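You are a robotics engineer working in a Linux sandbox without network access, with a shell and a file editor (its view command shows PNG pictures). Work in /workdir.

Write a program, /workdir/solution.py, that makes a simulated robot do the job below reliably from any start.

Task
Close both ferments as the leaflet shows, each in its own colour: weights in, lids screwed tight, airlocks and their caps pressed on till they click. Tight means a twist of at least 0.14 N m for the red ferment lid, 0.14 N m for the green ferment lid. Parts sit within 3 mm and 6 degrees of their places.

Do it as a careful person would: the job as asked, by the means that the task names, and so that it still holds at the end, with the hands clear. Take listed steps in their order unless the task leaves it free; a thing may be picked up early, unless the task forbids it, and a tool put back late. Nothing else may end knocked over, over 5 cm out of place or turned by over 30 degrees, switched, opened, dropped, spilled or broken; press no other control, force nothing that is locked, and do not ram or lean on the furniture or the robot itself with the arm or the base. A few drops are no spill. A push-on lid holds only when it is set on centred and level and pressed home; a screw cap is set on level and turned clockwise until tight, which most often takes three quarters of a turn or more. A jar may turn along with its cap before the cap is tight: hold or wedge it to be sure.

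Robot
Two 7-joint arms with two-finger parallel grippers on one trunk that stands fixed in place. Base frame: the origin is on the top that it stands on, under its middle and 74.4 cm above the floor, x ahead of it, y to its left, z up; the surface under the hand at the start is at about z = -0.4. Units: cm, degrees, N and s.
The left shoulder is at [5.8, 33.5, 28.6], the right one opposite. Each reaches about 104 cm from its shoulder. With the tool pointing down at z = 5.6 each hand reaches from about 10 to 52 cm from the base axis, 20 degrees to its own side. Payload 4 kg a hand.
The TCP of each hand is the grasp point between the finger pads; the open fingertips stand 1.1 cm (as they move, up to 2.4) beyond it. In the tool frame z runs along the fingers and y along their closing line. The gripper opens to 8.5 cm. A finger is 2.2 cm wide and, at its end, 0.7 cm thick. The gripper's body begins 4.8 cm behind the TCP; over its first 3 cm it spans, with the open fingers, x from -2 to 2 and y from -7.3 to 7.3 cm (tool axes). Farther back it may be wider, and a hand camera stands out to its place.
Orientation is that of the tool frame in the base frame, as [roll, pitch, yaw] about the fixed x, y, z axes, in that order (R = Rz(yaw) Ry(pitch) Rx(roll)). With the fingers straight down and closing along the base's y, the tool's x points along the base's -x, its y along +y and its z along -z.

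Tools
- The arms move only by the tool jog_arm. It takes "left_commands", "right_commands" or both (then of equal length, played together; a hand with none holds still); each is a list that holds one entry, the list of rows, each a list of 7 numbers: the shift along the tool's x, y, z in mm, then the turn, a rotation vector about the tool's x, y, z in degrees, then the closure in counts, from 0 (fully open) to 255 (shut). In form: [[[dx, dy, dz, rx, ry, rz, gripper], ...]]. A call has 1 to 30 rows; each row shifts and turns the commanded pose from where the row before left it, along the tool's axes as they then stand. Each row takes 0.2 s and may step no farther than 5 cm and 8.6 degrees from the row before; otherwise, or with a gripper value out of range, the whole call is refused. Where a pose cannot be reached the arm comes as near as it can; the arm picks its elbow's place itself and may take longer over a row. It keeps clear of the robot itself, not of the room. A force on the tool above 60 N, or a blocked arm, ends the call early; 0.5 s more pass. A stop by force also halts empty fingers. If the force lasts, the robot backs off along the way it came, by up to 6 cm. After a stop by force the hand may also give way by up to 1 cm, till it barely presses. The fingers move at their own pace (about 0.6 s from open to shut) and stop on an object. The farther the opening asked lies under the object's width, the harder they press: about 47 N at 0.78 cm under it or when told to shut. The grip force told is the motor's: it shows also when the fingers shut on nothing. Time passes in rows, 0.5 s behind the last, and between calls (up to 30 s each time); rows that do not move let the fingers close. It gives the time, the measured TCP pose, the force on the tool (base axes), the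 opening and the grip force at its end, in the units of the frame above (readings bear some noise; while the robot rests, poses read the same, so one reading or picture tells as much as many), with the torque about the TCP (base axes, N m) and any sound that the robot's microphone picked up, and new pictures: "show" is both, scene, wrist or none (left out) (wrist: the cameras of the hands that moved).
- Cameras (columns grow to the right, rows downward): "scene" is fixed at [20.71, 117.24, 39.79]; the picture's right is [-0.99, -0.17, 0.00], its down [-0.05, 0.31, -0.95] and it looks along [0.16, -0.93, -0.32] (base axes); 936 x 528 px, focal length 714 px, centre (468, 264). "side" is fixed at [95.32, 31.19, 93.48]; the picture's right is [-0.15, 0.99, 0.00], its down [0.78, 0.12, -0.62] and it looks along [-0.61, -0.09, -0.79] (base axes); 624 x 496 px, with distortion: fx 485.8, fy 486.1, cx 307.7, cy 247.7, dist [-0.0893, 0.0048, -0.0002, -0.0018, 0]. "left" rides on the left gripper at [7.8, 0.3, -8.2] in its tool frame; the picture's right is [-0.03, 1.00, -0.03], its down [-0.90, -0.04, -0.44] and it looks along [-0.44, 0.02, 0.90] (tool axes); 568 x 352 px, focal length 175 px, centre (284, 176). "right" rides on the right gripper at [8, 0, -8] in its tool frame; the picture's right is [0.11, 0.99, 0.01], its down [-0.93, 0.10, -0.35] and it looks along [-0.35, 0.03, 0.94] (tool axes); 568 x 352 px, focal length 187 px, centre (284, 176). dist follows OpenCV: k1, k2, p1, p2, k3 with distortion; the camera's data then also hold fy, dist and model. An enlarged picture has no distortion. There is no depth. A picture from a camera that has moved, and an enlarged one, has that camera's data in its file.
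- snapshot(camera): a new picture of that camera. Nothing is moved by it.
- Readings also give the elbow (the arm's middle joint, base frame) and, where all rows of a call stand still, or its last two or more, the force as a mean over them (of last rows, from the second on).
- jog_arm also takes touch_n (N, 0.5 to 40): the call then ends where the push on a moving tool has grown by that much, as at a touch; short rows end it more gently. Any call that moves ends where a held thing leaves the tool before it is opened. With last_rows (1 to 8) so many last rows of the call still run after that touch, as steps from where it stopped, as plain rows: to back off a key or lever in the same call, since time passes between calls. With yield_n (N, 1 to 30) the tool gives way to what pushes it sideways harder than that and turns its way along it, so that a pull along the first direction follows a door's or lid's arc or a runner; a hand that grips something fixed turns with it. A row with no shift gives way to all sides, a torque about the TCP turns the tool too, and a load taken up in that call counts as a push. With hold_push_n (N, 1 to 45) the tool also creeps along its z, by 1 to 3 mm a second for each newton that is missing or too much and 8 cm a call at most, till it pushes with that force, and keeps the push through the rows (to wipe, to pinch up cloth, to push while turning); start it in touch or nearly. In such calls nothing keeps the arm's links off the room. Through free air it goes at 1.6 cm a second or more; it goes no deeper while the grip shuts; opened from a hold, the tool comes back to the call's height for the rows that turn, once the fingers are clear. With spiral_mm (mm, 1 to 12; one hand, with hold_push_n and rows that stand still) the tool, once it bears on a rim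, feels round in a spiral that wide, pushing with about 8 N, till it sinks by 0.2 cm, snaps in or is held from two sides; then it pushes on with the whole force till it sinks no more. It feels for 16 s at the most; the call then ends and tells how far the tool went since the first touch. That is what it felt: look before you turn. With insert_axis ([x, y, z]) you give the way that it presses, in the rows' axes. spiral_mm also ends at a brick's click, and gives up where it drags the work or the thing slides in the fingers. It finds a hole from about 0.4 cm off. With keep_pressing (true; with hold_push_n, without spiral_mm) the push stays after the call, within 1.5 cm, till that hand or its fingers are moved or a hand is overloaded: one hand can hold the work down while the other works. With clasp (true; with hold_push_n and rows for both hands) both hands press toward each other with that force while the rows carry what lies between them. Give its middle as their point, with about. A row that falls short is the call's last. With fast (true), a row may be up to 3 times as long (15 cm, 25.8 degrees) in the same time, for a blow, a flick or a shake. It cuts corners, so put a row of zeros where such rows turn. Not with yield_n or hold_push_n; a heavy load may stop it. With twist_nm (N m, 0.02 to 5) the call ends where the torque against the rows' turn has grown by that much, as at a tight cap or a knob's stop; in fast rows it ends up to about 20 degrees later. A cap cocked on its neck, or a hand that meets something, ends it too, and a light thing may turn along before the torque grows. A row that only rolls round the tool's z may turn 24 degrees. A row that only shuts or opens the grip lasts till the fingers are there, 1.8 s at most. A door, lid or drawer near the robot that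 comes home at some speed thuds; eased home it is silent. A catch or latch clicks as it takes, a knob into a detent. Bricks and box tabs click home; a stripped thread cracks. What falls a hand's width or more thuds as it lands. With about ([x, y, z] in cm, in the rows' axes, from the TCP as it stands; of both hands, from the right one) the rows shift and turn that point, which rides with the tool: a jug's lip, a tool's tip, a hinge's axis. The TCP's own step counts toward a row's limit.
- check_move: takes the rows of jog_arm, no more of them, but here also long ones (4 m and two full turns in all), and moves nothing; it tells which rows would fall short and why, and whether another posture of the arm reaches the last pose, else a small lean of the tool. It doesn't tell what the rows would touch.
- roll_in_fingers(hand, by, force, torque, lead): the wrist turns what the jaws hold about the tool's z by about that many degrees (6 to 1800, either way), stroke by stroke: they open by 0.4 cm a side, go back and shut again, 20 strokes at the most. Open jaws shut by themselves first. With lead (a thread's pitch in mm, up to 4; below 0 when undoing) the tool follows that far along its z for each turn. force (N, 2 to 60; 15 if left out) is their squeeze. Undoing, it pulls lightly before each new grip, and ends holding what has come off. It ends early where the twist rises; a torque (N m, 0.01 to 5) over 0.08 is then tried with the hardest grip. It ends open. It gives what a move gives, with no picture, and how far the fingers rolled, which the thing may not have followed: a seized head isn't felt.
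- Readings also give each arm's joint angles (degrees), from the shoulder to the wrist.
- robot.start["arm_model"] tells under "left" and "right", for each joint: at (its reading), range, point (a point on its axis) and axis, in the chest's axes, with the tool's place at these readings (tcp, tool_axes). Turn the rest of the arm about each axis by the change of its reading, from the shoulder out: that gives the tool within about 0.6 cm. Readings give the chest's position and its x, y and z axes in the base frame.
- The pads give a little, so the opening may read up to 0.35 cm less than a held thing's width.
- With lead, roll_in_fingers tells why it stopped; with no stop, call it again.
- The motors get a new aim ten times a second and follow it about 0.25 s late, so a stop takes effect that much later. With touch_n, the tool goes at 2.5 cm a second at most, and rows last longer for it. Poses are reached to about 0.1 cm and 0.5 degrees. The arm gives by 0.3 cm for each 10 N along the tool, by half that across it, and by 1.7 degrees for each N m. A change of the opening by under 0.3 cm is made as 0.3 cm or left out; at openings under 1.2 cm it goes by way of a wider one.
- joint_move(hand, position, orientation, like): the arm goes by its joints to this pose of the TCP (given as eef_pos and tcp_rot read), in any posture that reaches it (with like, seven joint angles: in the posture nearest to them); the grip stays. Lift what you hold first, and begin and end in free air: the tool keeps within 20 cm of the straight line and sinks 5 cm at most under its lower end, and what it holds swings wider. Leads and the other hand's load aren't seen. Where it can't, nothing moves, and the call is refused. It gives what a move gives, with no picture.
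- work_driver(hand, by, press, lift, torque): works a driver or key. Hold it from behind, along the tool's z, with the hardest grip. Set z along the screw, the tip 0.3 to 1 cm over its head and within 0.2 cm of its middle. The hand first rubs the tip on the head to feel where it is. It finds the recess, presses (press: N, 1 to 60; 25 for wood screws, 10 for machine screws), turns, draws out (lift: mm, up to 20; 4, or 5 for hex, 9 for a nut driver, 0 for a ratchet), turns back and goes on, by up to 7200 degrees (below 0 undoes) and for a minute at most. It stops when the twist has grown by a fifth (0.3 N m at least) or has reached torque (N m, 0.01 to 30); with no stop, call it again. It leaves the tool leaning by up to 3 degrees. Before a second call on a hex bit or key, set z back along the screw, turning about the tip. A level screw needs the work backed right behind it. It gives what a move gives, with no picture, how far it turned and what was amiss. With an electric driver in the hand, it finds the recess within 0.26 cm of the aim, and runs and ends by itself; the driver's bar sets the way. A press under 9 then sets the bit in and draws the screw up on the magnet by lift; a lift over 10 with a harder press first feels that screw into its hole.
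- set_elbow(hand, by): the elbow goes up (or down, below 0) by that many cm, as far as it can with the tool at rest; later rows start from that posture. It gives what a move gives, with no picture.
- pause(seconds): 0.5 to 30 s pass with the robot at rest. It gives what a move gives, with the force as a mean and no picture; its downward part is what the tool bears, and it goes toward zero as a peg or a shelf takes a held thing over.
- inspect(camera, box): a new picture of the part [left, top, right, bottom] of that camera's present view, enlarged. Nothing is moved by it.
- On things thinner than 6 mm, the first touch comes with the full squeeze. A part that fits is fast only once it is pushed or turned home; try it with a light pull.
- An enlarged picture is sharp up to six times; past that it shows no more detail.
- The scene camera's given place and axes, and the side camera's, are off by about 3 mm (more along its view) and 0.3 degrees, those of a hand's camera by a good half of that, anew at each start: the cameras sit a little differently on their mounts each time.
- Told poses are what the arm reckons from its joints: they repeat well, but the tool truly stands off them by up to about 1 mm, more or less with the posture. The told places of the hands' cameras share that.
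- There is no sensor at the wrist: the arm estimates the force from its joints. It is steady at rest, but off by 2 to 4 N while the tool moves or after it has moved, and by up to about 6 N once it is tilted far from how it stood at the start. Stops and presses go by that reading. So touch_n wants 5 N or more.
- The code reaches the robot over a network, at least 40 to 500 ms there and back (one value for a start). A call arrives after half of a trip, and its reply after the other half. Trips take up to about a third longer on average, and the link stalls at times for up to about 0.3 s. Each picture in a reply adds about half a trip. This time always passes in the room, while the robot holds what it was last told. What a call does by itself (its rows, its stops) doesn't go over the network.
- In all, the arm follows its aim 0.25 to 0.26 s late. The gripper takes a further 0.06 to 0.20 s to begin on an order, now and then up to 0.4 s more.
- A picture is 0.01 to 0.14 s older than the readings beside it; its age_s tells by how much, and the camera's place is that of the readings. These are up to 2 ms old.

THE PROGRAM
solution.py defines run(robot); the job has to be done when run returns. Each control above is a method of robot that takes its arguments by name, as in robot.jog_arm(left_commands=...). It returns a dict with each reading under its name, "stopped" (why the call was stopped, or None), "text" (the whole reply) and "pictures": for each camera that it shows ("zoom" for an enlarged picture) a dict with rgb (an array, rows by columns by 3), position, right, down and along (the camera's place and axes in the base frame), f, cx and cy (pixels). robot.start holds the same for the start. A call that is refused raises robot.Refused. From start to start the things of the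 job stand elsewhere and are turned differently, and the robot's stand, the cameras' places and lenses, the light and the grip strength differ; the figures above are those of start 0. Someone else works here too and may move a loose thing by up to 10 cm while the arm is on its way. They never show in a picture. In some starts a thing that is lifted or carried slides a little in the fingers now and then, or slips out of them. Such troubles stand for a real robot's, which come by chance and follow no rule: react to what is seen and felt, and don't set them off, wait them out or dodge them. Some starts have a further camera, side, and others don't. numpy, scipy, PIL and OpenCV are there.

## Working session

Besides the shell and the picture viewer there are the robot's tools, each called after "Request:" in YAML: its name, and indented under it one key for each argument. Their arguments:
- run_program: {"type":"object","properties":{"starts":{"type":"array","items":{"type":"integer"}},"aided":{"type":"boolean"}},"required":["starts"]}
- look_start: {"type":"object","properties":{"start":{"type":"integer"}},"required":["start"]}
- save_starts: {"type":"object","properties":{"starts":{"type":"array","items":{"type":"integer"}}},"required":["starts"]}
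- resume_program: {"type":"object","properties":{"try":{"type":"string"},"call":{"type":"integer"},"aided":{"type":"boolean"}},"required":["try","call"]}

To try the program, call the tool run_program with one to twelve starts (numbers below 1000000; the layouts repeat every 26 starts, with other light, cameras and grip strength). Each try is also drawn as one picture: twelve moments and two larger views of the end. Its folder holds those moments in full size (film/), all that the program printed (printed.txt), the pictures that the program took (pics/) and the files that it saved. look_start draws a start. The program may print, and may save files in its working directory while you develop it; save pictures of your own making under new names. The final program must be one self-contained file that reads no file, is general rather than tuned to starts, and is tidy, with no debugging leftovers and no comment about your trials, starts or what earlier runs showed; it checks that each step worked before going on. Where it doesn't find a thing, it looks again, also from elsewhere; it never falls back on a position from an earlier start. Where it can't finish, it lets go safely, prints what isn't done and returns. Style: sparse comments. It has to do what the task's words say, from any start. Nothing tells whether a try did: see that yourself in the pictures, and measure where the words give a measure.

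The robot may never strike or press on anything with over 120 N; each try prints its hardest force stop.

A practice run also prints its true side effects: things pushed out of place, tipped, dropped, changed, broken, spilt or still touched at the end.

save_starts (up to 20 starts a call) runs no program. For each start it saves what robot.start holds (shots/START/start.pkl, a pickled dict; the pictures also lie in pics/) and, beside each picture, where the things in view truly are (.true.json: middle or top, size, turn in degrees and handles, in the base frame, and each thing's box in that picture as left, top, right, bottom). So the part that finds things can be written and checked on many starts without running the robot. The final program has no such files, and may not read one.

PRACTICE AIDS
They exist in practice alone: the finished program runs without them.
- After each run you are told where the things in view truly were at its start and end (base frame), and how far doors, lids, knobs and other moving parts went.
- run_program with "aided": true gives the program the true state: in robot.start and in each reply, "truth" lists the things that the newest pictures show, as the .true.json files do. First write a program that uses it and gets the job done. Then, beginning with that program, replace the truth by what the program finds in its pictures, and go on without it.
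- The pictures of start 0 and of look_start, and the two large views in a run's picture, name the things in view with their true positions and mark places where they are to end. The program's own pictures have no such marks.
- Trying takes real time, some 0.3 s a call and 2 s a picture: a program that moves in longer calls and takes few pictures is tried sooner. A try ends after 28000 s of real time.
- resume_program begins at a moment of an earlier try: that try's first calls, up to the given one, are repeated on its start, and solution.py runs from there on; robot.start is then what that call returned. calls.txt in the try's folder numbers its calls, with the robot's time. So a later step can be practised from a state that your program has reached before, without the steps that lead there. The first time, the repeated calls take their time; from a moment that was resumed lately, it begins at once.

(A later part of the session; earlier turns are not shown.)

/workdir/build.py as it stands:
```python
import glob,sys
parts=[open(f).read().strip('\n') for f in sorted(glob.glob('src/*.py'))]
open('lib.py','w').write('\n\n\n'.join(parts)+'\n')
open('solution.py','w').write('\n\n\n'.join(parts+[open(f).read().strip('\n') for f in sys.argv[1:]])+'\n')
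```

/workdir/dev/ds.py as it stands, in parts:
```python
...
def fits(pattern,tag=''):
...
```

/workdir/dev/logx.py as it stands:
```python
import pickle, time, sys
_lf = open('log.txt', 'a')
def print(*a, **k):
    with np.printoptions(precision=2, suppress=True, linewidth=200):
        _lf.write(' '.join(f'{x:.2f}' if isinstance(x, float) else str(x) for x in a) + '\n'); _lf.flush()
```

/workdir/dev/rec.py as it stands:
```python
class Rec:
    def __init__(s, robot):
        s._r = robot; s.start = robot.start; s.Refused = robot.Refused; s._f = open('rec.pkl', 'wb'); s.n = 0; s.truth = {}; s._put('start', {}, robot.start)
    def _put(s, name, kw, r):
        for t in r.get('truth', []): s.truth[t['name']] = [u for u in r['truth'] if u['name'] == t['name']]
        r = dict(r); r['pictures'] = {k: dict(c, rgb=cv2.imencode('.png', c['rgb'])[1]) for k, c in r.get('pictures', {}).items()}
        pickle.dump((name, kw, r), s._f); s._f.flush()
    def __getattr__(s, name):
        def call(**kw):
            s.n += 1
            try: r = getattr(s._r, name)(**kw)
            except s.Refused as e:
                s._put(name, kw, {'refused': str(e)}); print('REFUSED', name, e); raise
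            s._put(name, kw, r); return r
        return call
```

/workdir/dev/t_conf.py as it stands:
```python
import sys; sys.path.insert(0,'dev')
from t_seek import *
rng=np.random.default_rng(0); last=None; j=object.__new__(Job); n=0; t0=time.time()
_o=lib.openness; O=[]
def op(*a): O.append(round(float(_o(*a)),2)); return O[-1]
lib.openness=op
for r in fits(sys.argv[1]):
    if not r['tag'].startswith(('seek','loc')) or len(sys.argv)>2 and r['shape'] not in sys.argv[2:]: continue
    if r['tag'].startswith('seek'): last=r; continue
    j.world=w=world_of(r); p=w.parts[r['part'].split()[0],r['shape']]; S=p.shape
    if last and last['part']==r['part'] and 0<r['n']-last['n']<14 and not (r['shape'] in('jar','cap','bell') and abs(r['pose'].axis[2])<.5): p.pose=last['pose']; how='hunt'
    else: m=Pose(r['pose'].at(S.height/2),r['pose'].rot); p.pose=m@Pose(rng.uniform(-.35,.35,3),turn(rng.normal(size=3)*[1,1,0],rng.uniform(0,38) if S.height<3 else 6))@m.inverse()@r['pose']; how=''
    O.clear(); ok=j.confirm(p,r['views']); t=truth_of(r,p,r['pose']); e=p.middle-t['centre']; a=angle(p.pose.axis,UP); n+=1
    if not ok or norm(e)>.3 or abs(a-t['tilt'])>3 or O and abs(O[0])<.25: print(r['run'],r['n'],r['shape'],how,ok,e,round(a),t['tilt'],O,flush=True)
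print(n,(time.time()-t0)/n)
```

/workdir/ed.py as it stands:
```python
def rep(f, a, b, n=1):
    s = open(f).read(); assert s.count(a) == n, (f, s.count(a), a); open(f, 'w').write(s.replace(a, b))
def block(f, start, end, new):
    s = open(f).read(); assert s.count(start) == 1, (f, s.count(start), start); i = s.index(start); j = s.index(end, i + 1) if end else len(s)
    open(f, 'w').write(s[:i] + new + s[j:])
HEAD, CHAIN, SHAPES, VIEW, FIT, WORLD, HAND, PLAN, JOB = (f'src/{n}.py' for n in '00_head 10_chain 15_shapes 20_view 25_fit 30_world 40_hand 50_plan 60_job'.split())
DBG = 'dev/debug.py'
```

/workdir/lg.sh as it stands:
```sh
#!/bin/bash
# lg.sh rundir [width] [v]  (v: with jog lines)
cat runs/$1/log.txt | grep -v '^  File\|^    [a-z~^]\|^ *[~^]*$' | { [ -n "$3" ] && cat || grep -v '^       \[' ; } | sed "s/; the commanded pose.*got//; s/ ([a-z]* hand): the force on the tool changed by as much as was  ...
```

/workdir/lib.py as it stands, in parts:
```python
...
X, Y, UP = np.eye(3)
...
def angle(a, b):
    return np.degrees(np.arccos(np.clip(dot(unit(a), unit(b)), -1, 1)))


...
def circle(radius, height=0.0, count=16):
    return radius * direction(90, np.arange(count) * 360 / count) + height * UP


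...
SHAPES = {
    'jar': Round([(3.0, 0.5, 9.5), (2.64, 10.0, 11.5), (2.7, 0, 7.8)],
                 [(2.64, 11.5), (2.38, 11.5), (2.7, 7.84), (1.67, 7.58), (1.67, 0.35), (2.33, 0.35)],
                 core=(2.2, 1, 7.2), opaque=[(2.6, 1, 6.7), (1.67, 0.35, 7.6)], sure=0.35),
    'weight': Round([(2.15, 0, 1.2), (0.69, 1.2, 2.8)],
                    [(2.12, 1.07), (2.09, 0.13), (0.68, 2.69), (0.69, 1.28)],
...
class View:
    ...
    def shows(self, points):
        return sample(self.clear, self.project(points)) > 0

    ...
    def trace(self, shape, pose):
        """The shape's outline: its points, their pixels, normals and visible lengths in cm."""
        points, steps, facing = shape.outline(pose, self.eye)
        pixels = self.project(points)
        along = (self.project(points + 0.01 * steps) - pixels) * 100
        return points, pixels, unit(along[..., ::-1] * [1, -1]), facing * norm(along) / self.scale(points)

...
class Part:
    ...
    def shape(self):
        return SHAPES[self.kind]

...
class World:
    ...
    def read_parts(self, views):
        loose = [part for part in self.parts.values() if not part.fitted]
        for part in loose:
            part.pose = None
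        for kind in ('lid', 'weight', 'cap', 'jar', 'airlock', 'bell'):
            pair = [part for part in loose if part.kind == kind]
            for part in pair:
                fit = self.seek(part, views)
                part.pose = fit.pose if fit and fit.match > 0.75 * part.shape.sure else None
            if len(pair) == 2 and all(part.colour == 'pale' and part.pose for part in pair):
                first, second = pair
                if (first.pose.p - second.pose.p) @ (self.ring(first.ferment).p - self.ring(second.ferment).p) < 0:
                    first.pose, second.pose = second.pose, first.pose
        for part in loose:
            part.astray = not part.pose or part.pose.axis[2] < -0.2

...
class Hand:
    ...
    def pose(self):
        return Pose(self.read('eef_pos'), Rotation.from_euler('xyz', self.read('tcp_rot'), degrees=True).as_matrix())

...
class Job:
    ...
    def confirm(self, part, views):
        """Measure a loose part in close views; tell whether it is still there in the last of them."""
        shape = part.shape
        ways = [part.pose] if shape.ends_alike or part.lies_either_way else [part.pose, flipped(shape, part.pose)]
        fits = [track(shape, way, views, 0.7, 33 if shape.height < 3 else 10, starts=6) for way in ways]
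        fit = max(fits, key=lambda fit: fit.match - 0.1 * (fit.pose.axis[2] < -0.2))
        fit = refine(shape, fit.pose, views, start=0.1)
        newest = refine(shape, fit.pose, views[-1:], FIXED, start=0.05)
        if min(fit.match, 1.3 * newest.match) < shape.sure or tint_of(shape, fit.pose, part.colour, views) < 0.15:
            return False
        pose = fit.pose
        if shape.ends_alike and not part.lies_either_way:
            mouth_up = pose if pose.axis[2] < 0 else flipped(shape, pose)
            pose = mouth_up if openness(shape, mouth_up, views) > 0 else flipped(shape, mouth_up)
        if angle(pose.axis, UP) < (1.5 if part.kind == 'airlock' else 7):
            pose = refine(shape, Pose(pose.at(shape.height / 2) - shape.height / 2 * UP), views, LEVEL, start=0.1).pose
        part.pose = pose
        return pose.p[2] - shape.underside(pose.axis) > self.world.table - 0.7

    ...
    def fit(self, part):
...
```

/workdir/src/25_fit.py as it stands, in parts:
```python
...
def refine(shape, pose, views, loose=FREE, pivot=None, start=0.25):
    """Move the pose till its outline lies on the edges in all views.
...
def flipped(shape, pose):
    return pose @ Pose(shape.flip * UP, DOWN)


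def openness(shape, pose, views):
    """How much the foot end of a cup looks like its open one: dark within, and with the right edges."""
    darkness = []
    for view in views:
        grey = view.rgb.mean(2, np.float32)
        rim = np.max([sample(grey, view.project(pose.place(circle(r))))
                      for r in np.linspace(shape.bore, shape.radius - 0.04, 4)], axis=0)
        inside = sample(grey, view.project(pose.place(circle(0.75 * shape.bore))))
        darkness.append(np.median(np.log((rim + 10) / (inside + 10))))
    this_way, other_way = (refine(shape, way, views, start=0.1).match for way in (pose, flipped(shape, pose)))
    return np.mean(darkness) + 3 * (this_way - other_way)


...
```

View /workdir/tmp/a.png

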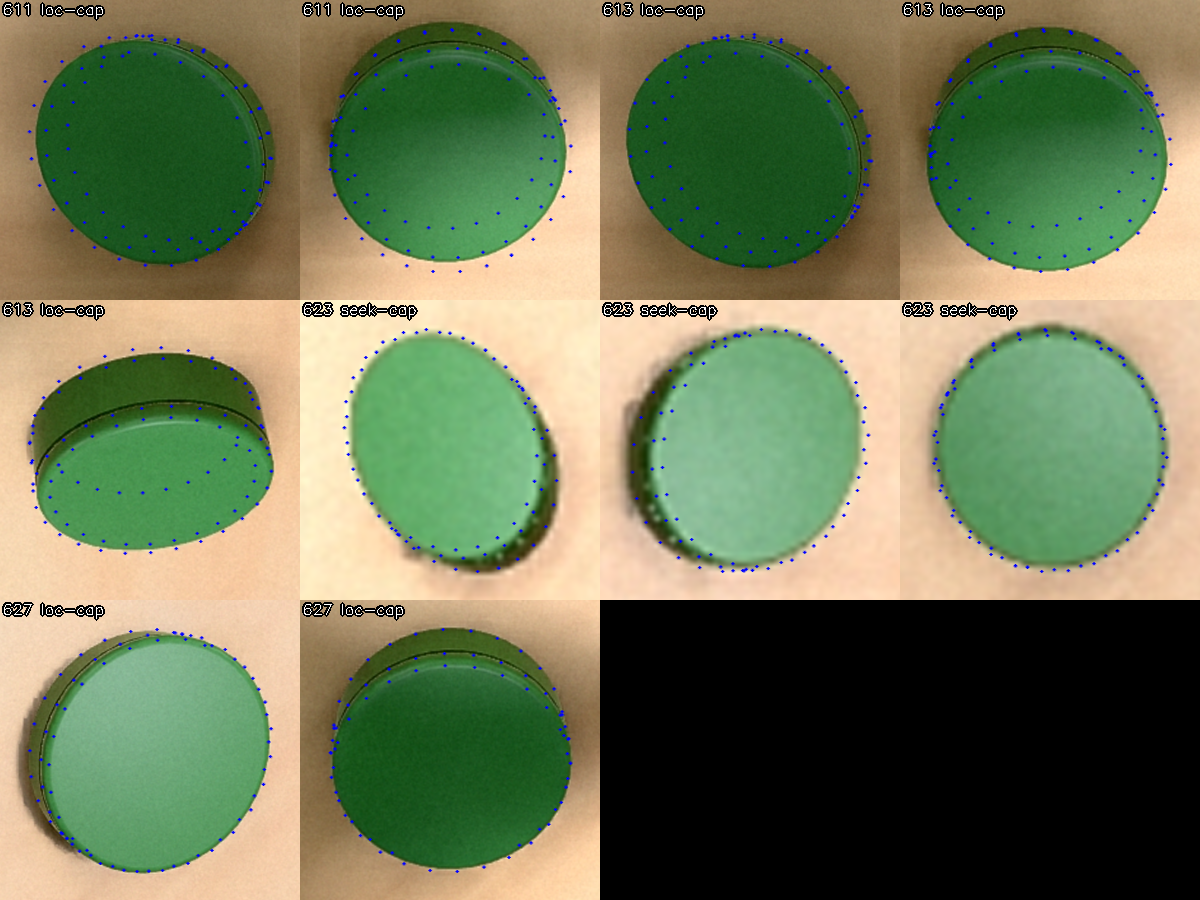

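```bash
cd /workdir && cat > tmp/e.py <<'EOF'
from ed import *
rep(JOB, """        ways = [part.pose] if shape.ends_alike or part.lies_either_way else [part.pose, flipped(shape, part.pose)]
""", """        ways = [part.pose] if part.lies_either_way else [part.pose, flipped(shape, part.pose)]
""")
rep(JOB, """        pose = fit.pose
        if shape.ends_alike and not part""", """        pose = part.pose = fit.pose
        if shape.ends_alike and not part""")
EOF
./e; (./py dev/t_conf.py '020*' > tmp/c1.txt 2>&1 &  sleep 2; python3 dev/t_conf.py '01[89]*' > tmp/c2.txt 2>&1; wait); cat tmp/c1.txt tmp/c2.txt
```

```text
unused: [] long: [] lines 1862
020_start2 611 cap  True [ 0.04 -0.02  0.18] 0 0 [-0.19]
020_start2 613 cap  True [ 0.01 -0.03  0.07] 0 0 [-0.24]
020_start5 182 weight hunt False [12.4   0.55  0.62] 1 0 []
85 0.5345201352063347
018_start17 536 cap  True [-0.14  0.12 -0.03] 153 31 [0.07]
019_start19 416 weight  True [-0.1  -0.07 -0.07] 95 92 []
019_start19 921 cap hunt True [-0.03  0.17 -0.24] 172 180 [0.07]
019_start19 925 cap  True [-0.12  0.19 -0.14] 175 180 [0.51]
019_start19 1033 lid hunt False [-0.07  0.15 -1.25] 14 180 []
019_start3 849 cap hunt True [ 12.47 -35.2   -6.02] 176 0 [0.6]
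019_start3 852 cap hunt True [ 12.38 -35.16  -6.26] 178 0 [0.86]
019_start3 875 cap hunt True [ 12.39 -35.16  -6.32] 174 0 [0.62]
019_start3 879 cap hunt True [ 12.38 -35.17  -6.21] 178 0 [0.83]
019_start3 913 cap  False [-0.92 -1.34  1.05] 113 180 []
019_start3 932 cap hunt True [ 0.09 -0.06  0.33] 177 180 [0.21]
019_start3 934 cap hunt True [-0.05  0.04 -0.12] 177 180 [0.4]
019_start3 964 cap  False [-0.62 -1.22  1.04] 112 180 []
019_start3 977 cap hunt True [ 0.16  0.1  -0.09] 166 180 [0.23]
019_start3 979 cap hunt True [0.07 0.08 0.08] 176 180 [0.29]
019_start8 252 jar hunt False [  2.04 -13.25   1.53] 20 101 []
019_start8 551 weight  False [34.45 60.91 -8.88] 38 0 []
114 0.5284495876546491
```

```bash
cd /workdir && ./lg.sh 018_start17 220 | grep -A14 "== red cap" | head -50; cat > tmp/t6.py <<'EOF'
import sys; sys.path.insert(0,'dev')
from t_seek import *
for r in fits('018_start17'):
    if r['n']==536 and r['tag'].startswith('loc'):
        S=SHAPES['cap']; ims=[]
        for p in (r['pose'], flipped(S,r['pose'])):
            f=refine(S,p,r['views'],start=.1); print(angle(f.pose.axis,UP), f.match, openness(S,p,r['views']))
            for v in r['views']:
                P, px, n, l = v.trace(S, f.pose); lo, hi = px.min(0), px.max(0); c = (lo + hi) / 2; h = (hi - lo).max() * .7; size=450; k = size / 2 / h
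                im = cv2.warpAffine(np.clip(v.rgb, 0, 255).astype(np.uint8)[..., ::-1].copy(), np.c_[np.eye(2) * k, size / 2 - k * c], (size, size), flags=cv2.INTER_CUBIC)
                for q in px[(l > 0) & v.shows(P)]: cv2.circle(im, tuple(int(round(x * 16)) for x in (q - c) * k + size / 2), 16, (255, 0, 0), -1, cv2.LINE_AA, 4)
                ims.append(im)
        cv2.imwrite('tmp/a.png',np.vstack([np.hstack(ims[:2]),np.hstack(ims[2:])]))
EOF
./py tmp/t6.py
```

```text
[530 867s] 1388r == red cap
 confirm [536 883s] True [0.83] m 0.81 0.66 0.83 at [39.88 40.37 1.4 ] tilt 150.1 err [-0.02 0.07 0. ] true tilt 31 open 0.12 m 0.66 0.83
 confirm [540 894s] True [0.6] m 0.47 0.60 0.81 at [39.83 40.37 1.29] tilt 26.2 err [-0.07 0.07 -0.11] true tilt 31 open -0.14 m 0.60 0.81
 confirm [544 905s] True [0.82] m 0.79 0.61 0.81 at [39.93 40.31 1.44] tilt 29.7 err [0.03 0.01 0.04] true tilt 31 open 0.02 m 0.61 0.81
 pick [545 910s] left cost 4.11 lean 0.00 tooltilt 29.69 open 6.02 [ -2. 46. 3. 86. 6. 77. -150.]
 taken m 0.77
 carrier [558 930s] m 0.85 0.85 moved [-0.02 0.06 0.03] at [19.36 6.92 16.56] tilt 0.3 err [ 0.06 -0.08 -0.04] true tilt 0
 load [560 931s] m 0.76 0.82 0.82 moved [0.01 0. 0.01] 1.78 at [19.35 6.87 23.96] tilt 1.5 err [ 0.15 -0.03 0.06] true tilt 1
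 DONE [568 944s] true foot on carrier [0. 0. 7.6] tilt 0 yaw -80.00 9.00
[568 944s] 1501r == green cap
 confirm [576 964s] True [0.76] m 0.51 0.75 0.78 at [ 16.64 -26.23 1.69] tilt 0.0 err [ 0.04 0.07 -0.01] true tilt 0 open 0.01 m 0.51 0.75
 pick [577 969s] right cost 6.59 lean 30.00 tooltilt 30.00 open 6.02 STAGE [ 21. 29. -13. 126. 5. 56. -7.]
 taken m 0.82
 load [583 976s] m 0.73 0.75 0.75 moved [0.01 0. 0.02] 0.60 at [ 16.67 -26.21 6.64] tilt 0.6 err [ 0.07 -0.01 -0.06] true tilt 0
 confirm [593 994s] True [0.85] m 0.57 0.83 0.84 at [31.58 24.35 1.91] tilt 0.0 err [0.08 0.05 0.21] true tilt 0 open -0.24 m 0.57 0.83
152.9545053488525 0.5858337303208526 -0.4373304416178274
29.931998119532576 0.8290953016963355 0.7462457083849716
```

View /workdir/tmp/a.png

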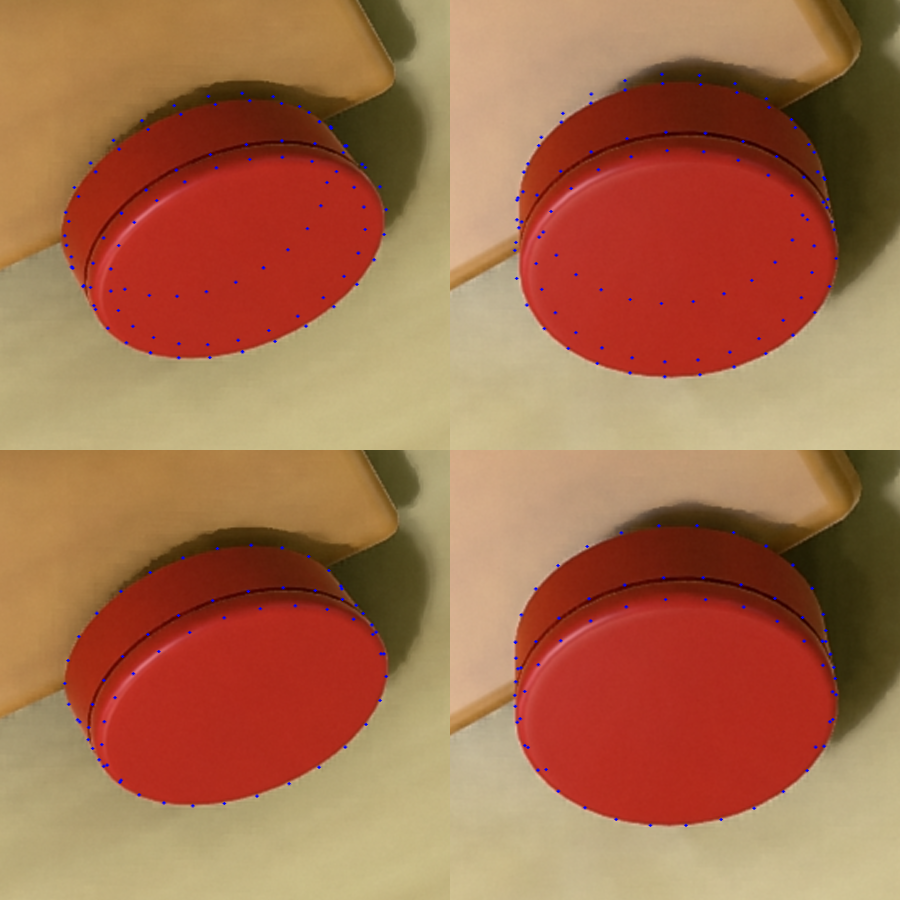

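```bash
cd /workdir && cat > tmp/e.py <<'EOF'
from ed import *
rep(FIT, """(refine(shape, way, views, start=0.1).match for way in (pose, flipped(shape, pose)))""", """(refine(shape, way, views).match for way in (pose, flipped(shape, pose)))""")
EOF
./e; (./py dev/t_conf.py '020*' cap bell > tmp/c1.txt 2>&1 &  sleep 2; python3 dev/t_conf.py '01[89]*' cap bell > tmp/c2.txt 2>&1; wait); cat tmp/c1.txt tmp/c2.txt
```

```text
unused: [] long: [] lines 1862
30 0.49338844617207844
019_start19 921 cap hunt True [-0.03  0.17 -0.24] 172 180 [0.2]
019_start19 925 cap  True [-0.11  0.19 -0.13] 175 180 [0.44]
019_start3 849 cap hunt True [ 12.47 -35.2   -6.02] 176 0 [0.62]
019_start3 852 cap hunt True [ 12.38 -35.16  -6.26] 178 0 [0.83]
019_start3 875 cap hunt True [ 12.39 -35.16  -6.32] 174 0 [0.18]
019_start3 879 cap hunt True [ 12.38 -35.17  -6.21] 178 0 [0.54]
019_start3 913 cap  False [-0.8  -0.94  0.91] 85 180 []
019_start3 932 cap hunt True [ 0.09 -0.06  0.33] 177 180 [0.37]
019_start3 934 cap hunt True [-0.05  0.04 -0.12] 177 180 [0.16]
019_start3 964 cap  False [-0.89 -0.94  1.  ] 114 180 []
019_start3 977 cap hunt True [ 0.16  0.1  -0.09] 166 180 [0.52]
019_start3 979 cap hunt True [0.07 0.08 0.08] 176 180 [0.64]
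45 0.509978543387519
```

```bash
cd /workdir && python3 build.py dev/logx.py dev/rec.py dev/debug.py && wc -l solution.py && df -h /workdir | tail -1 && free -m
```

```text
2007 solution.py
/dev/vda        252G  5.5G   76G   7% /
               total        used        free      shared  buff/cache   available
Mem:            3984         320        2989          13         904        3664
Swap:              0           0           0
```

Request:
run_program:
  starts: [9,6,11,12,13,14,15]
  aided: true

```text
start 9: the program ran to its end; ended at 1005 s after 665 calls; force stops 0; side effects: none; picture: runs/022_start9/film.png
truly, at the start (base frame, cm): ferment stand middle [23.1, -9.9, 1.0], turned -65.0 degrees; chilli jar middle [21.4, 17.1, 6.3], turned -2.0 degrees; pickle weight middle [31.1, 35.9, 2.0], turned 109.0 degrees; airlock bell middle [39.8, 32.6, 0.4], turned -88.0 degrees; gherkin jar middle [39.1, -53.4, 6.3], turned -88.0 degrees; pickle weight middle [30.0, -55.0, 2.0], turned -82.0 degrees; airlock bell middle [30.0, -35.1, 2.5], turned -111.0 degrees; red ferment lid middle [23.2, 27.6, 1.6], turned -89.0 degrees; red airlock middle [33.8, 21.9, 2.2], turned -112.0 degrees; red airlock cap middle [24.2, 35.5, 1.2], turned -78.0 degrees; green ferment lid middle [28.7, -46.1, 1.6], turned -82.0 degrees; green airlock middle [48.4, -29.7, 1.0], turned -135.0 degrees; green airlock cap middle [23.5, -36.9, 1.2], turned -131.0 degrees; butter muslin middle [53.0, -7.0, 2.5], its own corners [[39.9, -8.9, 3.3], [51.5, -15.6, -0.2], [57.6, -17.6, 1.4], [52.7, -6.5, 5.9]], 28% lying open; ferment leaflet middle [59.1, 30.1, 12.6], turned -81.0 degrees; enamel tray middle [52.2, -10.7, 0.6], turned -71.0 degrees
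truly, at the end (base frame, cm): ferment stand middle [23.1, -9.9, 1.0], turned -65.0 degrees; chilli jar middle [20.9, -4.8, 6.6], turned 1.0 degrees; pickle weight middle [21.0, -4.7, 10.1], turned 22.0 degrees; airlock bell middle [20.8, -4.7, 17.0], turned 130.0 degrees; gherkin jar middle [25.6, -14.8, 6.6], turned -21.0 degrees; pickle weight middle [25.5, -14.9, 10.1], turned -15.0 degrees; airlock bell middle [25.6, -15.0, 17.0], turned -96.0 degrees; red ferment lid middle [20.9, -4.8, 12.1], turned -163.0 degrees; red airlock middle [20.9, -4.8, 16.1], turned -34.0 degrees; red airlock cap middle [20.9, -4.8, 20.2], turned -146.0 degrees; green ferment lid middle [25.6, -14.8, 12.1], turned 167.0 degrees; green airlock middle [25.6, -14.8, 16.1], turned -24.0 degrees; green airlock cap middle [25.6, -14.8, 20.2], turned -92.0 degrees; fruit leather box middle [19.6, -90.3, 1.6], turned -82.0 degrees; address label middle [32.5, -95.5, 6.9], turned -86.0 degrees; little jam jar middle [9.2, -92.0, 2.8], turned -78.0 degrees

start 6: the program ran to its end; ended at 1052 s after 613 calls; force stops 0; side effects: none; picture: runs/022_start6/film.png
truly, at the start (base frame, cm): ferment stand middle [23.6, -11.6, 0.9], turned -124.0 degrees; chilli jar middle [36.3, 18.6, 6.2], turned 89.0 degrees; pickle weight middle [26.3, 14.7, 1.9], turned -134.0 degrees; airlock bell middle [28.5, 35.7, 2.4], turned 94.0 degrees; gherkin jar middle [35.7, -52.7, 6.2], turned -95.0 degrees; pickle weight middle [26.5, -53.2, 1.9], turned -89.0 degrees; airlock bell middle [23.4, -35.4, 2.4], turned 147.0 degrees; red ferment lid middle [21.6, 22.7, 1.5], turned 92.0 degrees; red airlock middle [30.0, 22.4, 2.1], turned 0.0 degrees; red airlock cap middle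 [22.4, 34.0, 1.1], turned -77.0 degrees; green ferment lid middle [26.3, -44.2, 1.5], turned -89.0 degrees; green airlock middle [45.8, -42.4, 0.9], turned 141.0 degrees; green airlock cap middle [30.2, -33.7, 1.1], turned 84.0 degrees; ferment leaflet middle [58.0, 29.1, 12.5], turned -99.0 degrees; butter muslin middle [60.4, -10.2, 2.5], its own corners [[47.3, -8.2, 3.2], [56.5, -17.9, -0.3], [61.5, -21.6, 1.3], [60.2, -9.6, 5.8]], 28% lying open; enamel tray middle [58.5, -13.6, 0.5], turned -88.0 degrees
truly, at the end (base frame, cm): ferment stand middle [23.7, -11.6, 0.9], turned -124.0 degrees; chilli jar middle [26.9, -7.1, 6.5], turned 86.0 degrees; pickle weight middle [26.9, -7.0, 10.0], turned -150.0 degrees; airlock bell middle [26.9, -6.9, 16.9], turned 56.0 degrees; gherkin jar middle [20.7, -16.3, 6.5], turned -64.0 degrees; pickle weight middle [20.8, -16.2, 10.0], turned -16.0 degrees; airlock bell middle [20.6, -16.2, 16.9], turned 161.0 degrees; red ferment lid middle [26.9, -7.1, 12.0], turned -13.0 degrees; red airlock middle [26.9, -7.1, 16.1], turned 17.0 degrees; red airlock cap middle [26.9, -7.1, 20.1], turned -125.0 degrees; green ferment lid middle [20.7, -16.3, 12.0], turned -96.0 degrees; green airlock middle [20.7, -16.3, 16.1], turned -109.0 degrees; green airlock cap middle [20.7, -16.3, 20.1], turned 80.0 degrees; address label middle [28.5, -96.7, 6.8], turned -89.0 degrees; fruit leather box middle [15.9, -91.0, 1.0], turned -85.0 degrees; little jam jar middle [5.4, -92.2, 2.7], turned -81.0 degrees

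start 11: the program ran to its end; ended at 1634 s after 904 calls; force stops 0; side effects: none; picture: runs/022_start11/film.png
truly, at the start (base frame, cm): ferment stand middle [31.7, 21.1, 1.2], turned -68.0 degrees; chilli jar middle [52.4, 39.8, 4.9], turned -21.0 degrees; pickle weight middle [31.8, 39.7, 1.8], turned 132.0 degrees; airlock bell middle [39.4, 59.0, 2.6], turned -61.0 degrees; gherkin jar middle [31.9, -24.9, 6.5], turned -101.0 degrees; pickle weight middle [22.7, -24.4, 2.1], turned -95.0 degrees; airlock bell middle [32.1, -6.4, 2.6], turned 104.0 degrees; red ferment lid middle [35.1, 62.3, 1.7], turned 55.0 degrees; red airlock middle [20.9, 51.6, 1.1], turned -9.0 degrees; red airlock cap middle [47.4, 59.0, 1.4], turned 159.0 degrees; green ferment lid middle [23.5, -15.5, 1.7], turned -95.0 degrees; green airlock middle [42.3, -11.7, 1.1], turned -5.0 degrees; green airlock cap middle [36.6, -18.3, 1.4], turned -4.0 degrees; ferment leaflet middle [65.5, 48.7, 12.8], turned -94.0 degrees; chilli board middle [38.7, 52.2, 0.7], turned -99.0 degrees; butter muslin middle [59.2, 14.6, 2.7], its own corners [[46.3, 17.5, 3.4], [54.8, 7.2, 0.0], [59.7, 3.1, 1.5], [59.0, 15.2, 6.0]], 28% lying open
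truly, at the end (base frame, cm): ferment stand middle [31.8, 21.2, 1.2], turned -69.0 degrees; chilli jar middle [30.1, 26.6, 6.8], turned -133.0 degrees; pickle weight middle [30.1, 26.7, 10.2], turned 88.0 degrees; airlock bell middle [30.2, 26.7, 17.2], turned -113.0 degrees; gherkin jar middle [34.1, 16.1, 6.8], turned -79.0 degrees; pickle weight middle [22.7, -24.4, 2.1], turned -95.0 degrees; airlock bell middle [32.1, -6.4, 2.6], turned 104.0 degrees; red ferment lid middle [30.1, 26.6, 12.3], turned -104.0 degrees; red airlock middle [30.1, 26.6, 16.3], turned -5.0 degrees; red airlock cap middle [30.1, 26.6, 20.3], turned 74.0 degrees; green ferment lid middle [23.5, -15.5, 1.7], turned -95.0 degrees; green airlock middle [42.3, -11.7, 1.1], turned -5.0 degrees; green airlock cap middle [36.7, -18.3, 1.4], turned -4.0 degrees; address label middle [16.2, -68.3, 7.0], turned -99.0 degrees; label feeder middle [18.8, -68.7, 3.3], turned -99.0 degrees; mint tea caddy middle [2.5, -71.7, 3.0], turned -109.0 degrees

start 12: the program ran to its end; ended at 1131 s after 614 calls; force stops 0; side effects: none; picture: runs/022_start12/film.png
truly, at the start (base frame, cm): ferment stand middle [24.0, -13.1, 1.5], turned -102.0 degrees; chilli jar middle [36.2, 14.8, 6.8], turned 81.0 degrees; pickle weight middle [27.6, 12.9, 2.5], turned -95.0 degrees; airlock bell middle [40.7, 35.5, 0.9], turned -7.0 degrees; gherkin jar middle [29.1, -57.7, 6.8], turned -102.0 degrees; pickle weight middle [20.0, -57.1, 2.5], turned -96.0 degrees; airlock bell middle [33.8, -45.8, 3.0], turned 23.0 degrees; red ferment lid middle [27.0, 22.7, 2.1], turned -72.0 degrees; red airlock middle [35.9, 24.9, 2.7], turned -60.0 degrees; red airlock cap middle [28.6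, 31.9, 1.7], turned 34.0 degrees; green ferment lid middle [20.8, -48.2, 2.1], turned -96.0 degrees; green airlock middle [29.1, -40.0, 2.7], turned -66.0 degrees; green airlock cap middle [18.6, -37.9, 1.7], turned 102.0 degrees; ferment leaflet middle [60.4, 18.1, 13.1], turned -96.0 degrees; butter muslin middle [53.5, -16.6, 3.1], its own corners [[41.3, -11.4, 3.8], [47.8, -23.1, 0.3], [51.9, -28.0, 1.9], [53.5, -15.9, 6.4]], 28% lying open; chilli board middle [32.8, 21.0, 1.1], turned -95.0 degrees
truly, at the end (base frame, cm): ferment stand middle [24.1, -13.1, 1.5], turned -102.0 degrees; chilli jar middle [25.4, -7.7, 7.1], turned 74.0 degrees; pickle weight middle [25.4, -7.7, 10.6], turned -147.0 degrees; airlock bell middle [25.5, -7.8, 17.5], turned -134.0 degrees; gherkin jar middle [23.1, -18.5, 7.1], turned -72.0 degrees; pickle weight middle [23.0, -18.5, 10.6], turned -35.0 degrees; airlock bell middle [23.1, -18.5, 17.5], turned 86.0 degrees; red ferment lid middle [25.4, -7.7, 12.6], turned 161.0 degrees; red airlock middle [25.4, -7.7, 16.6], turned -51.0 degrees; red airlock cap middle [25.4, -7.7, 20.7], turned 21.0 degrees; green ferment lid middle [23.1, -18.5, 12.6], turned -127.0 degrees; green airlock middle [23.1, -18.5, 16.6], turned -37.0 degrees; green airlock cap middle [23.1, -18.5, 20.7], turned 164.0 degrees; address label middle [16.7, -100.5, 7.4], turned -96.0 degrees

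start 13: the program ran to its end; ended at 962 s after 637 calls; force stops 0; side effects: none; picture: runs/022_start13/film.png
truly, at the start (base frame, cm): ferment stand middle [30.5, -15.3, 1.3], turned -101.0 degrees; chilli jar middle [32.3, 26.4, 6.6], turned -91.0 degrees; pickle weight middle [20.4, 15.4, 2.2], turned -158.0 degrees; airlock bell middle [12.7, 15.5, 0.6], turned 90.0 degrees; gherkin jar middle [37.2, -54.7, 6.6], turned -93.0 degrees; pickle weight middle [28.0, -55.5, 2.2], turned -87.0 degrees; airlock bell middle [33.6, -36.3, 2.7], turned 38.0 degrees; red ferment lid middle [20.7, 31.0, 1.8], turned 17.0 degrees; red airlock middle [28.4, 36.6, 2.4], turned -66.0 degrees; red airlock cap middle [19.3, 37.2, 1.5], turned 101.0 degrees; green ferment lid middle [27.5, -46.5, 1.8], turned -87.0 degrees; green airlock middle [36.7, -46.0, 5.1], turned -87.0 degrees; green airlock cap middle [27.0, -38.0, 1.5], turned -87.0 degrees; ferment leaflet middle [52.5, 26.5, 12.9], turned -81.0 degrees; butter muslin middle [59.7, -7.8, 2.8], its own corners [[46.4, -7.9, 3.5], [57.1, -16.0, 0.0], [63.0, -18.8, 1.6], [59.4, -7.2, 6.1]], 28% lying open; enamel tray middle [58.4, -11.4, 0.9], turned -78.0 degrees
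truly, at the end (base frame, cm): ferment stand middle [30.6, -15.3, 1.3], turned -101.0 degrees; chilli jar middle [32.0, -9.8, 6.9], turned -112.0 degrees; pickle weight middle [32.0, -9.6, 10.3], turned 166.0 degrees; airlock bell middle [32.1, -9.7, 17.2], turned -66.0 degrees; gherkin jar middle [29.8, -20.7, 6.9], turned -74.0 degrees; pickle weight middle [29.6, -20.7, 10.3], turned -83.0 degrees; airlock bell middle [29.7, -20.8, 17.2], turned 57.0 degrees; red ferment lid middle [32.0, -9.8, 12.3], turned 28.0 degrees; red airlock middle [32.0, -9.8, 16.4], turned -49.0 degrees; red airlock cap middle [32.0, -9.8, 20.4], turned 44.0 degrees; green ferment lid middle [29.8, -20.7, 12.3], turned -169.0 degrees; green airlock middle [29.8, -20.7, 16.4], turned -38.0 degrees; green airlock cap middle [29.8, -20.7, 20.4], turned -53.0 degrees; little jam jar middle [9.8, -94.2, 3.0], turned -76.0 degrees

start 14: the program ran to its end; ended at 900 s after 628 calls; force stops 0; side effects: none; picture: runs/022_start14/film.png
truly, at the start (base frame, cm): ferment stand middle [20.6, 9.0, 1.5], turned -51.0 degrees; chilli jar middle [25.9, 41.9, 6.8], turned 102.0 degrees; pickle weight middle [18.0, 40.1, 2.5], turned 165.0 degrees; airlock bell middle [24.4, 60.3, 3.0], turned 146.0 degrees; gherkin jar middle [41.7, -24.8, 6.8], turned -79.0 degrees; pickle weight middle [32.9, -27.7, 2.5], turned -73.0 degrees; airlock bell middle [42.0, -11.7, 3.0], turned -38.0 degrees; red ferment lid middle [20.0, 50.1, 2.1], turned 1.0 degrees; red airlock middle [28.0, 50.7, 2.7], turned -54.0 degrees; red airlock cap middle [12.1, 58.7, 1.7], turned -73.0 degrees; green ferment lid middle [30.4, -19.0, 2.1], turned -73.0 degrees; green airlock middle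 [39.2, -16.4, 5.3], turned -73.0 degrees; green airlock cap middle [24.3, -11.7, 1.7], turned 142.0 degrees; ferment leaflet middle [49.9, 54.9, 13.1], turned -83.0 degrees; butter muslin middle [52.6, 19.0, 3.0], its own corners [[39.3, 19.0, 3.7], [50.0, 10.8, 0.3], [55.5, 8.0, 1.8], [52.4, 19.6, 6.5]], 28% lying open; enamel tray middle [51.3, 15.4, 1.1], turned -79.0 degrees
truly, at the end (base frame, cm): ferment stand middle [20.9, 9.0, 1.5], turned -52.0 degrees; chilli jar middle [17.6, 13.7, 7.1], turned 102.0 degrees; pickle weight middle [17.7, 13.9, 10.6], turned 92.0 degrees; airlock bell middle [17.7, 13.7, 17.5], turned 44.0 degrees; gherkin jar middle [24.8, 4.9, 7.1], turned -127.0 degrees; pickle weight middle [24.7, 5.0, 10.6], turned -92.0 degrees; airlock bell middle [24.8, 4.9, 17.5], turned -40.0 degrees; red ferment lid middle [17.6, 13.7, 12.6], turned 167.0 degrees; red airlock middle [17.6, 13.7, 16.6], turned 126.0 degrees; red airlock cap middle [17.6, 13.7, 20.7], turned 160.0 degrees; green ferment lid middle [24.8, 4.9, 12.6], turned 134.0 degrees; green airlock middle [24.8, 4.9, 16.6], turned -79.0 degrees; green airlock cap middle [24.8, 4.9, 20.7], turned 136.0 degrees; little jam jar middle [16.8, -69.5, 3.3], turned -70.0 degrees; little honey jar middle [18.5, -80.4, 3.3], turned -70.0 degrees; mint tea caddy middle [28.7, -77.8, 3.4], turned -88.0 degrees

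start 15: the program ran to its end; ended at 1082 s after 630 calls; force stops 0; side effects: none; picture: runs/022_start15/film.png
truly, at the start (base frame, cm): ferment stand middle [19.3, -10.4, 1.2], turned -95.0 degrees; chilli jar middle [26.3, 18.0, 6.5], turned 10.0 degrees; pickle weight middle [16.9, 17.8, 2.1], turned -4.0 degrees; airlock bell middle [28.6, 41.6, 2.6], turned -53.0 degrees; gherkin jar middle [30.8, -46.9, 6.5], turned -85.0 degrees; pickle weight middle [21.8, -48.9, 2.1], turned -79.0 degrees; airlock bell middle [25.8, -31.7, 2.6], turned 41.0 degrees; red ferment lid middle [21.4, 26.9, 1.7], turned -111.0 degrees; red airlock middle [27.8, 23.9, 2.3], turned -43.0 degrees; red airlock cap middle [17.7, 41.8, 1.4], turned 29.0 degrees; green ferment lid middle [20.1, -40.1, 1.7], turned -79.0 degrees; green airlock middle [39.2, -27.4, 1.1], turned 180.0 degrees; green airlock cap middle [23.2, -27.4, 1.4], turned -16.0 degrees; ferment leaflet middle [53.5, 33.1, 12.8], turned -91.0 degrees; blue t-shirt middle [53.9, -43.6, 2.6], its own corners (two of the hem, then the upper outer ends) [[62.1, -42.3, -0.3], [54.2, -45.6, -0.3], [47.5, -41.3, -0.4], [58.8, -51.0, -0.4]], the middle of its top edge [43.2, -45.2, -0.3], 19% lying open; enamel tray middle [53.7, -4.6, 0.8], turned -95.0 degrees
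truly, at the end (base frame, cm): ferment stand middle [19.3, -10.4, 1.2], turned -95.0 degrees; chilli jar middle [20.0, -4.7, 6.8], turned 19.0 degrees; pickle weight middle [20.0, -4.7, 10.2], turned -10.0 degrees; airlock bell middle [20.1, -4.7, 17.1], turned -117.0 degrees; gherkin jar middle [19.0, -16.0, 6.8], turned -102.0 degrees; pickle weight middle [18.8, -16.1, 10.2], turned -35.0 degrees; airlock bell middle [18.9, -16.0, 17.1], turned 48.0 degrees; red ferment lid middle [20.0, -4.7, 12.2], turned 169.0 degrees; red airlock middle [20.0, -4.7, 16.3], turned -46.0 degrees; red airlock cap middle [20.0, -4.7, 20.3], turned -50.0 degrees; green ferment lid middle [19.0, -16.0, 12.2], turned -108.0 degrees; green airlock middle [19.0, -16.0, 16.3], turned -153.0 degrees; green airlock cap middle [19.0, -16.0, 20.3], turned -20.0 degrees; address label middle [18.5, -91.9, 7.0], turned -91.0 degrees; label feeder middle [21.1, -91.9, 3.3], turned -91.0 degrees; fruit leather box middle [8.4, -86.9, 1.3], turned -124.0 degrees
```

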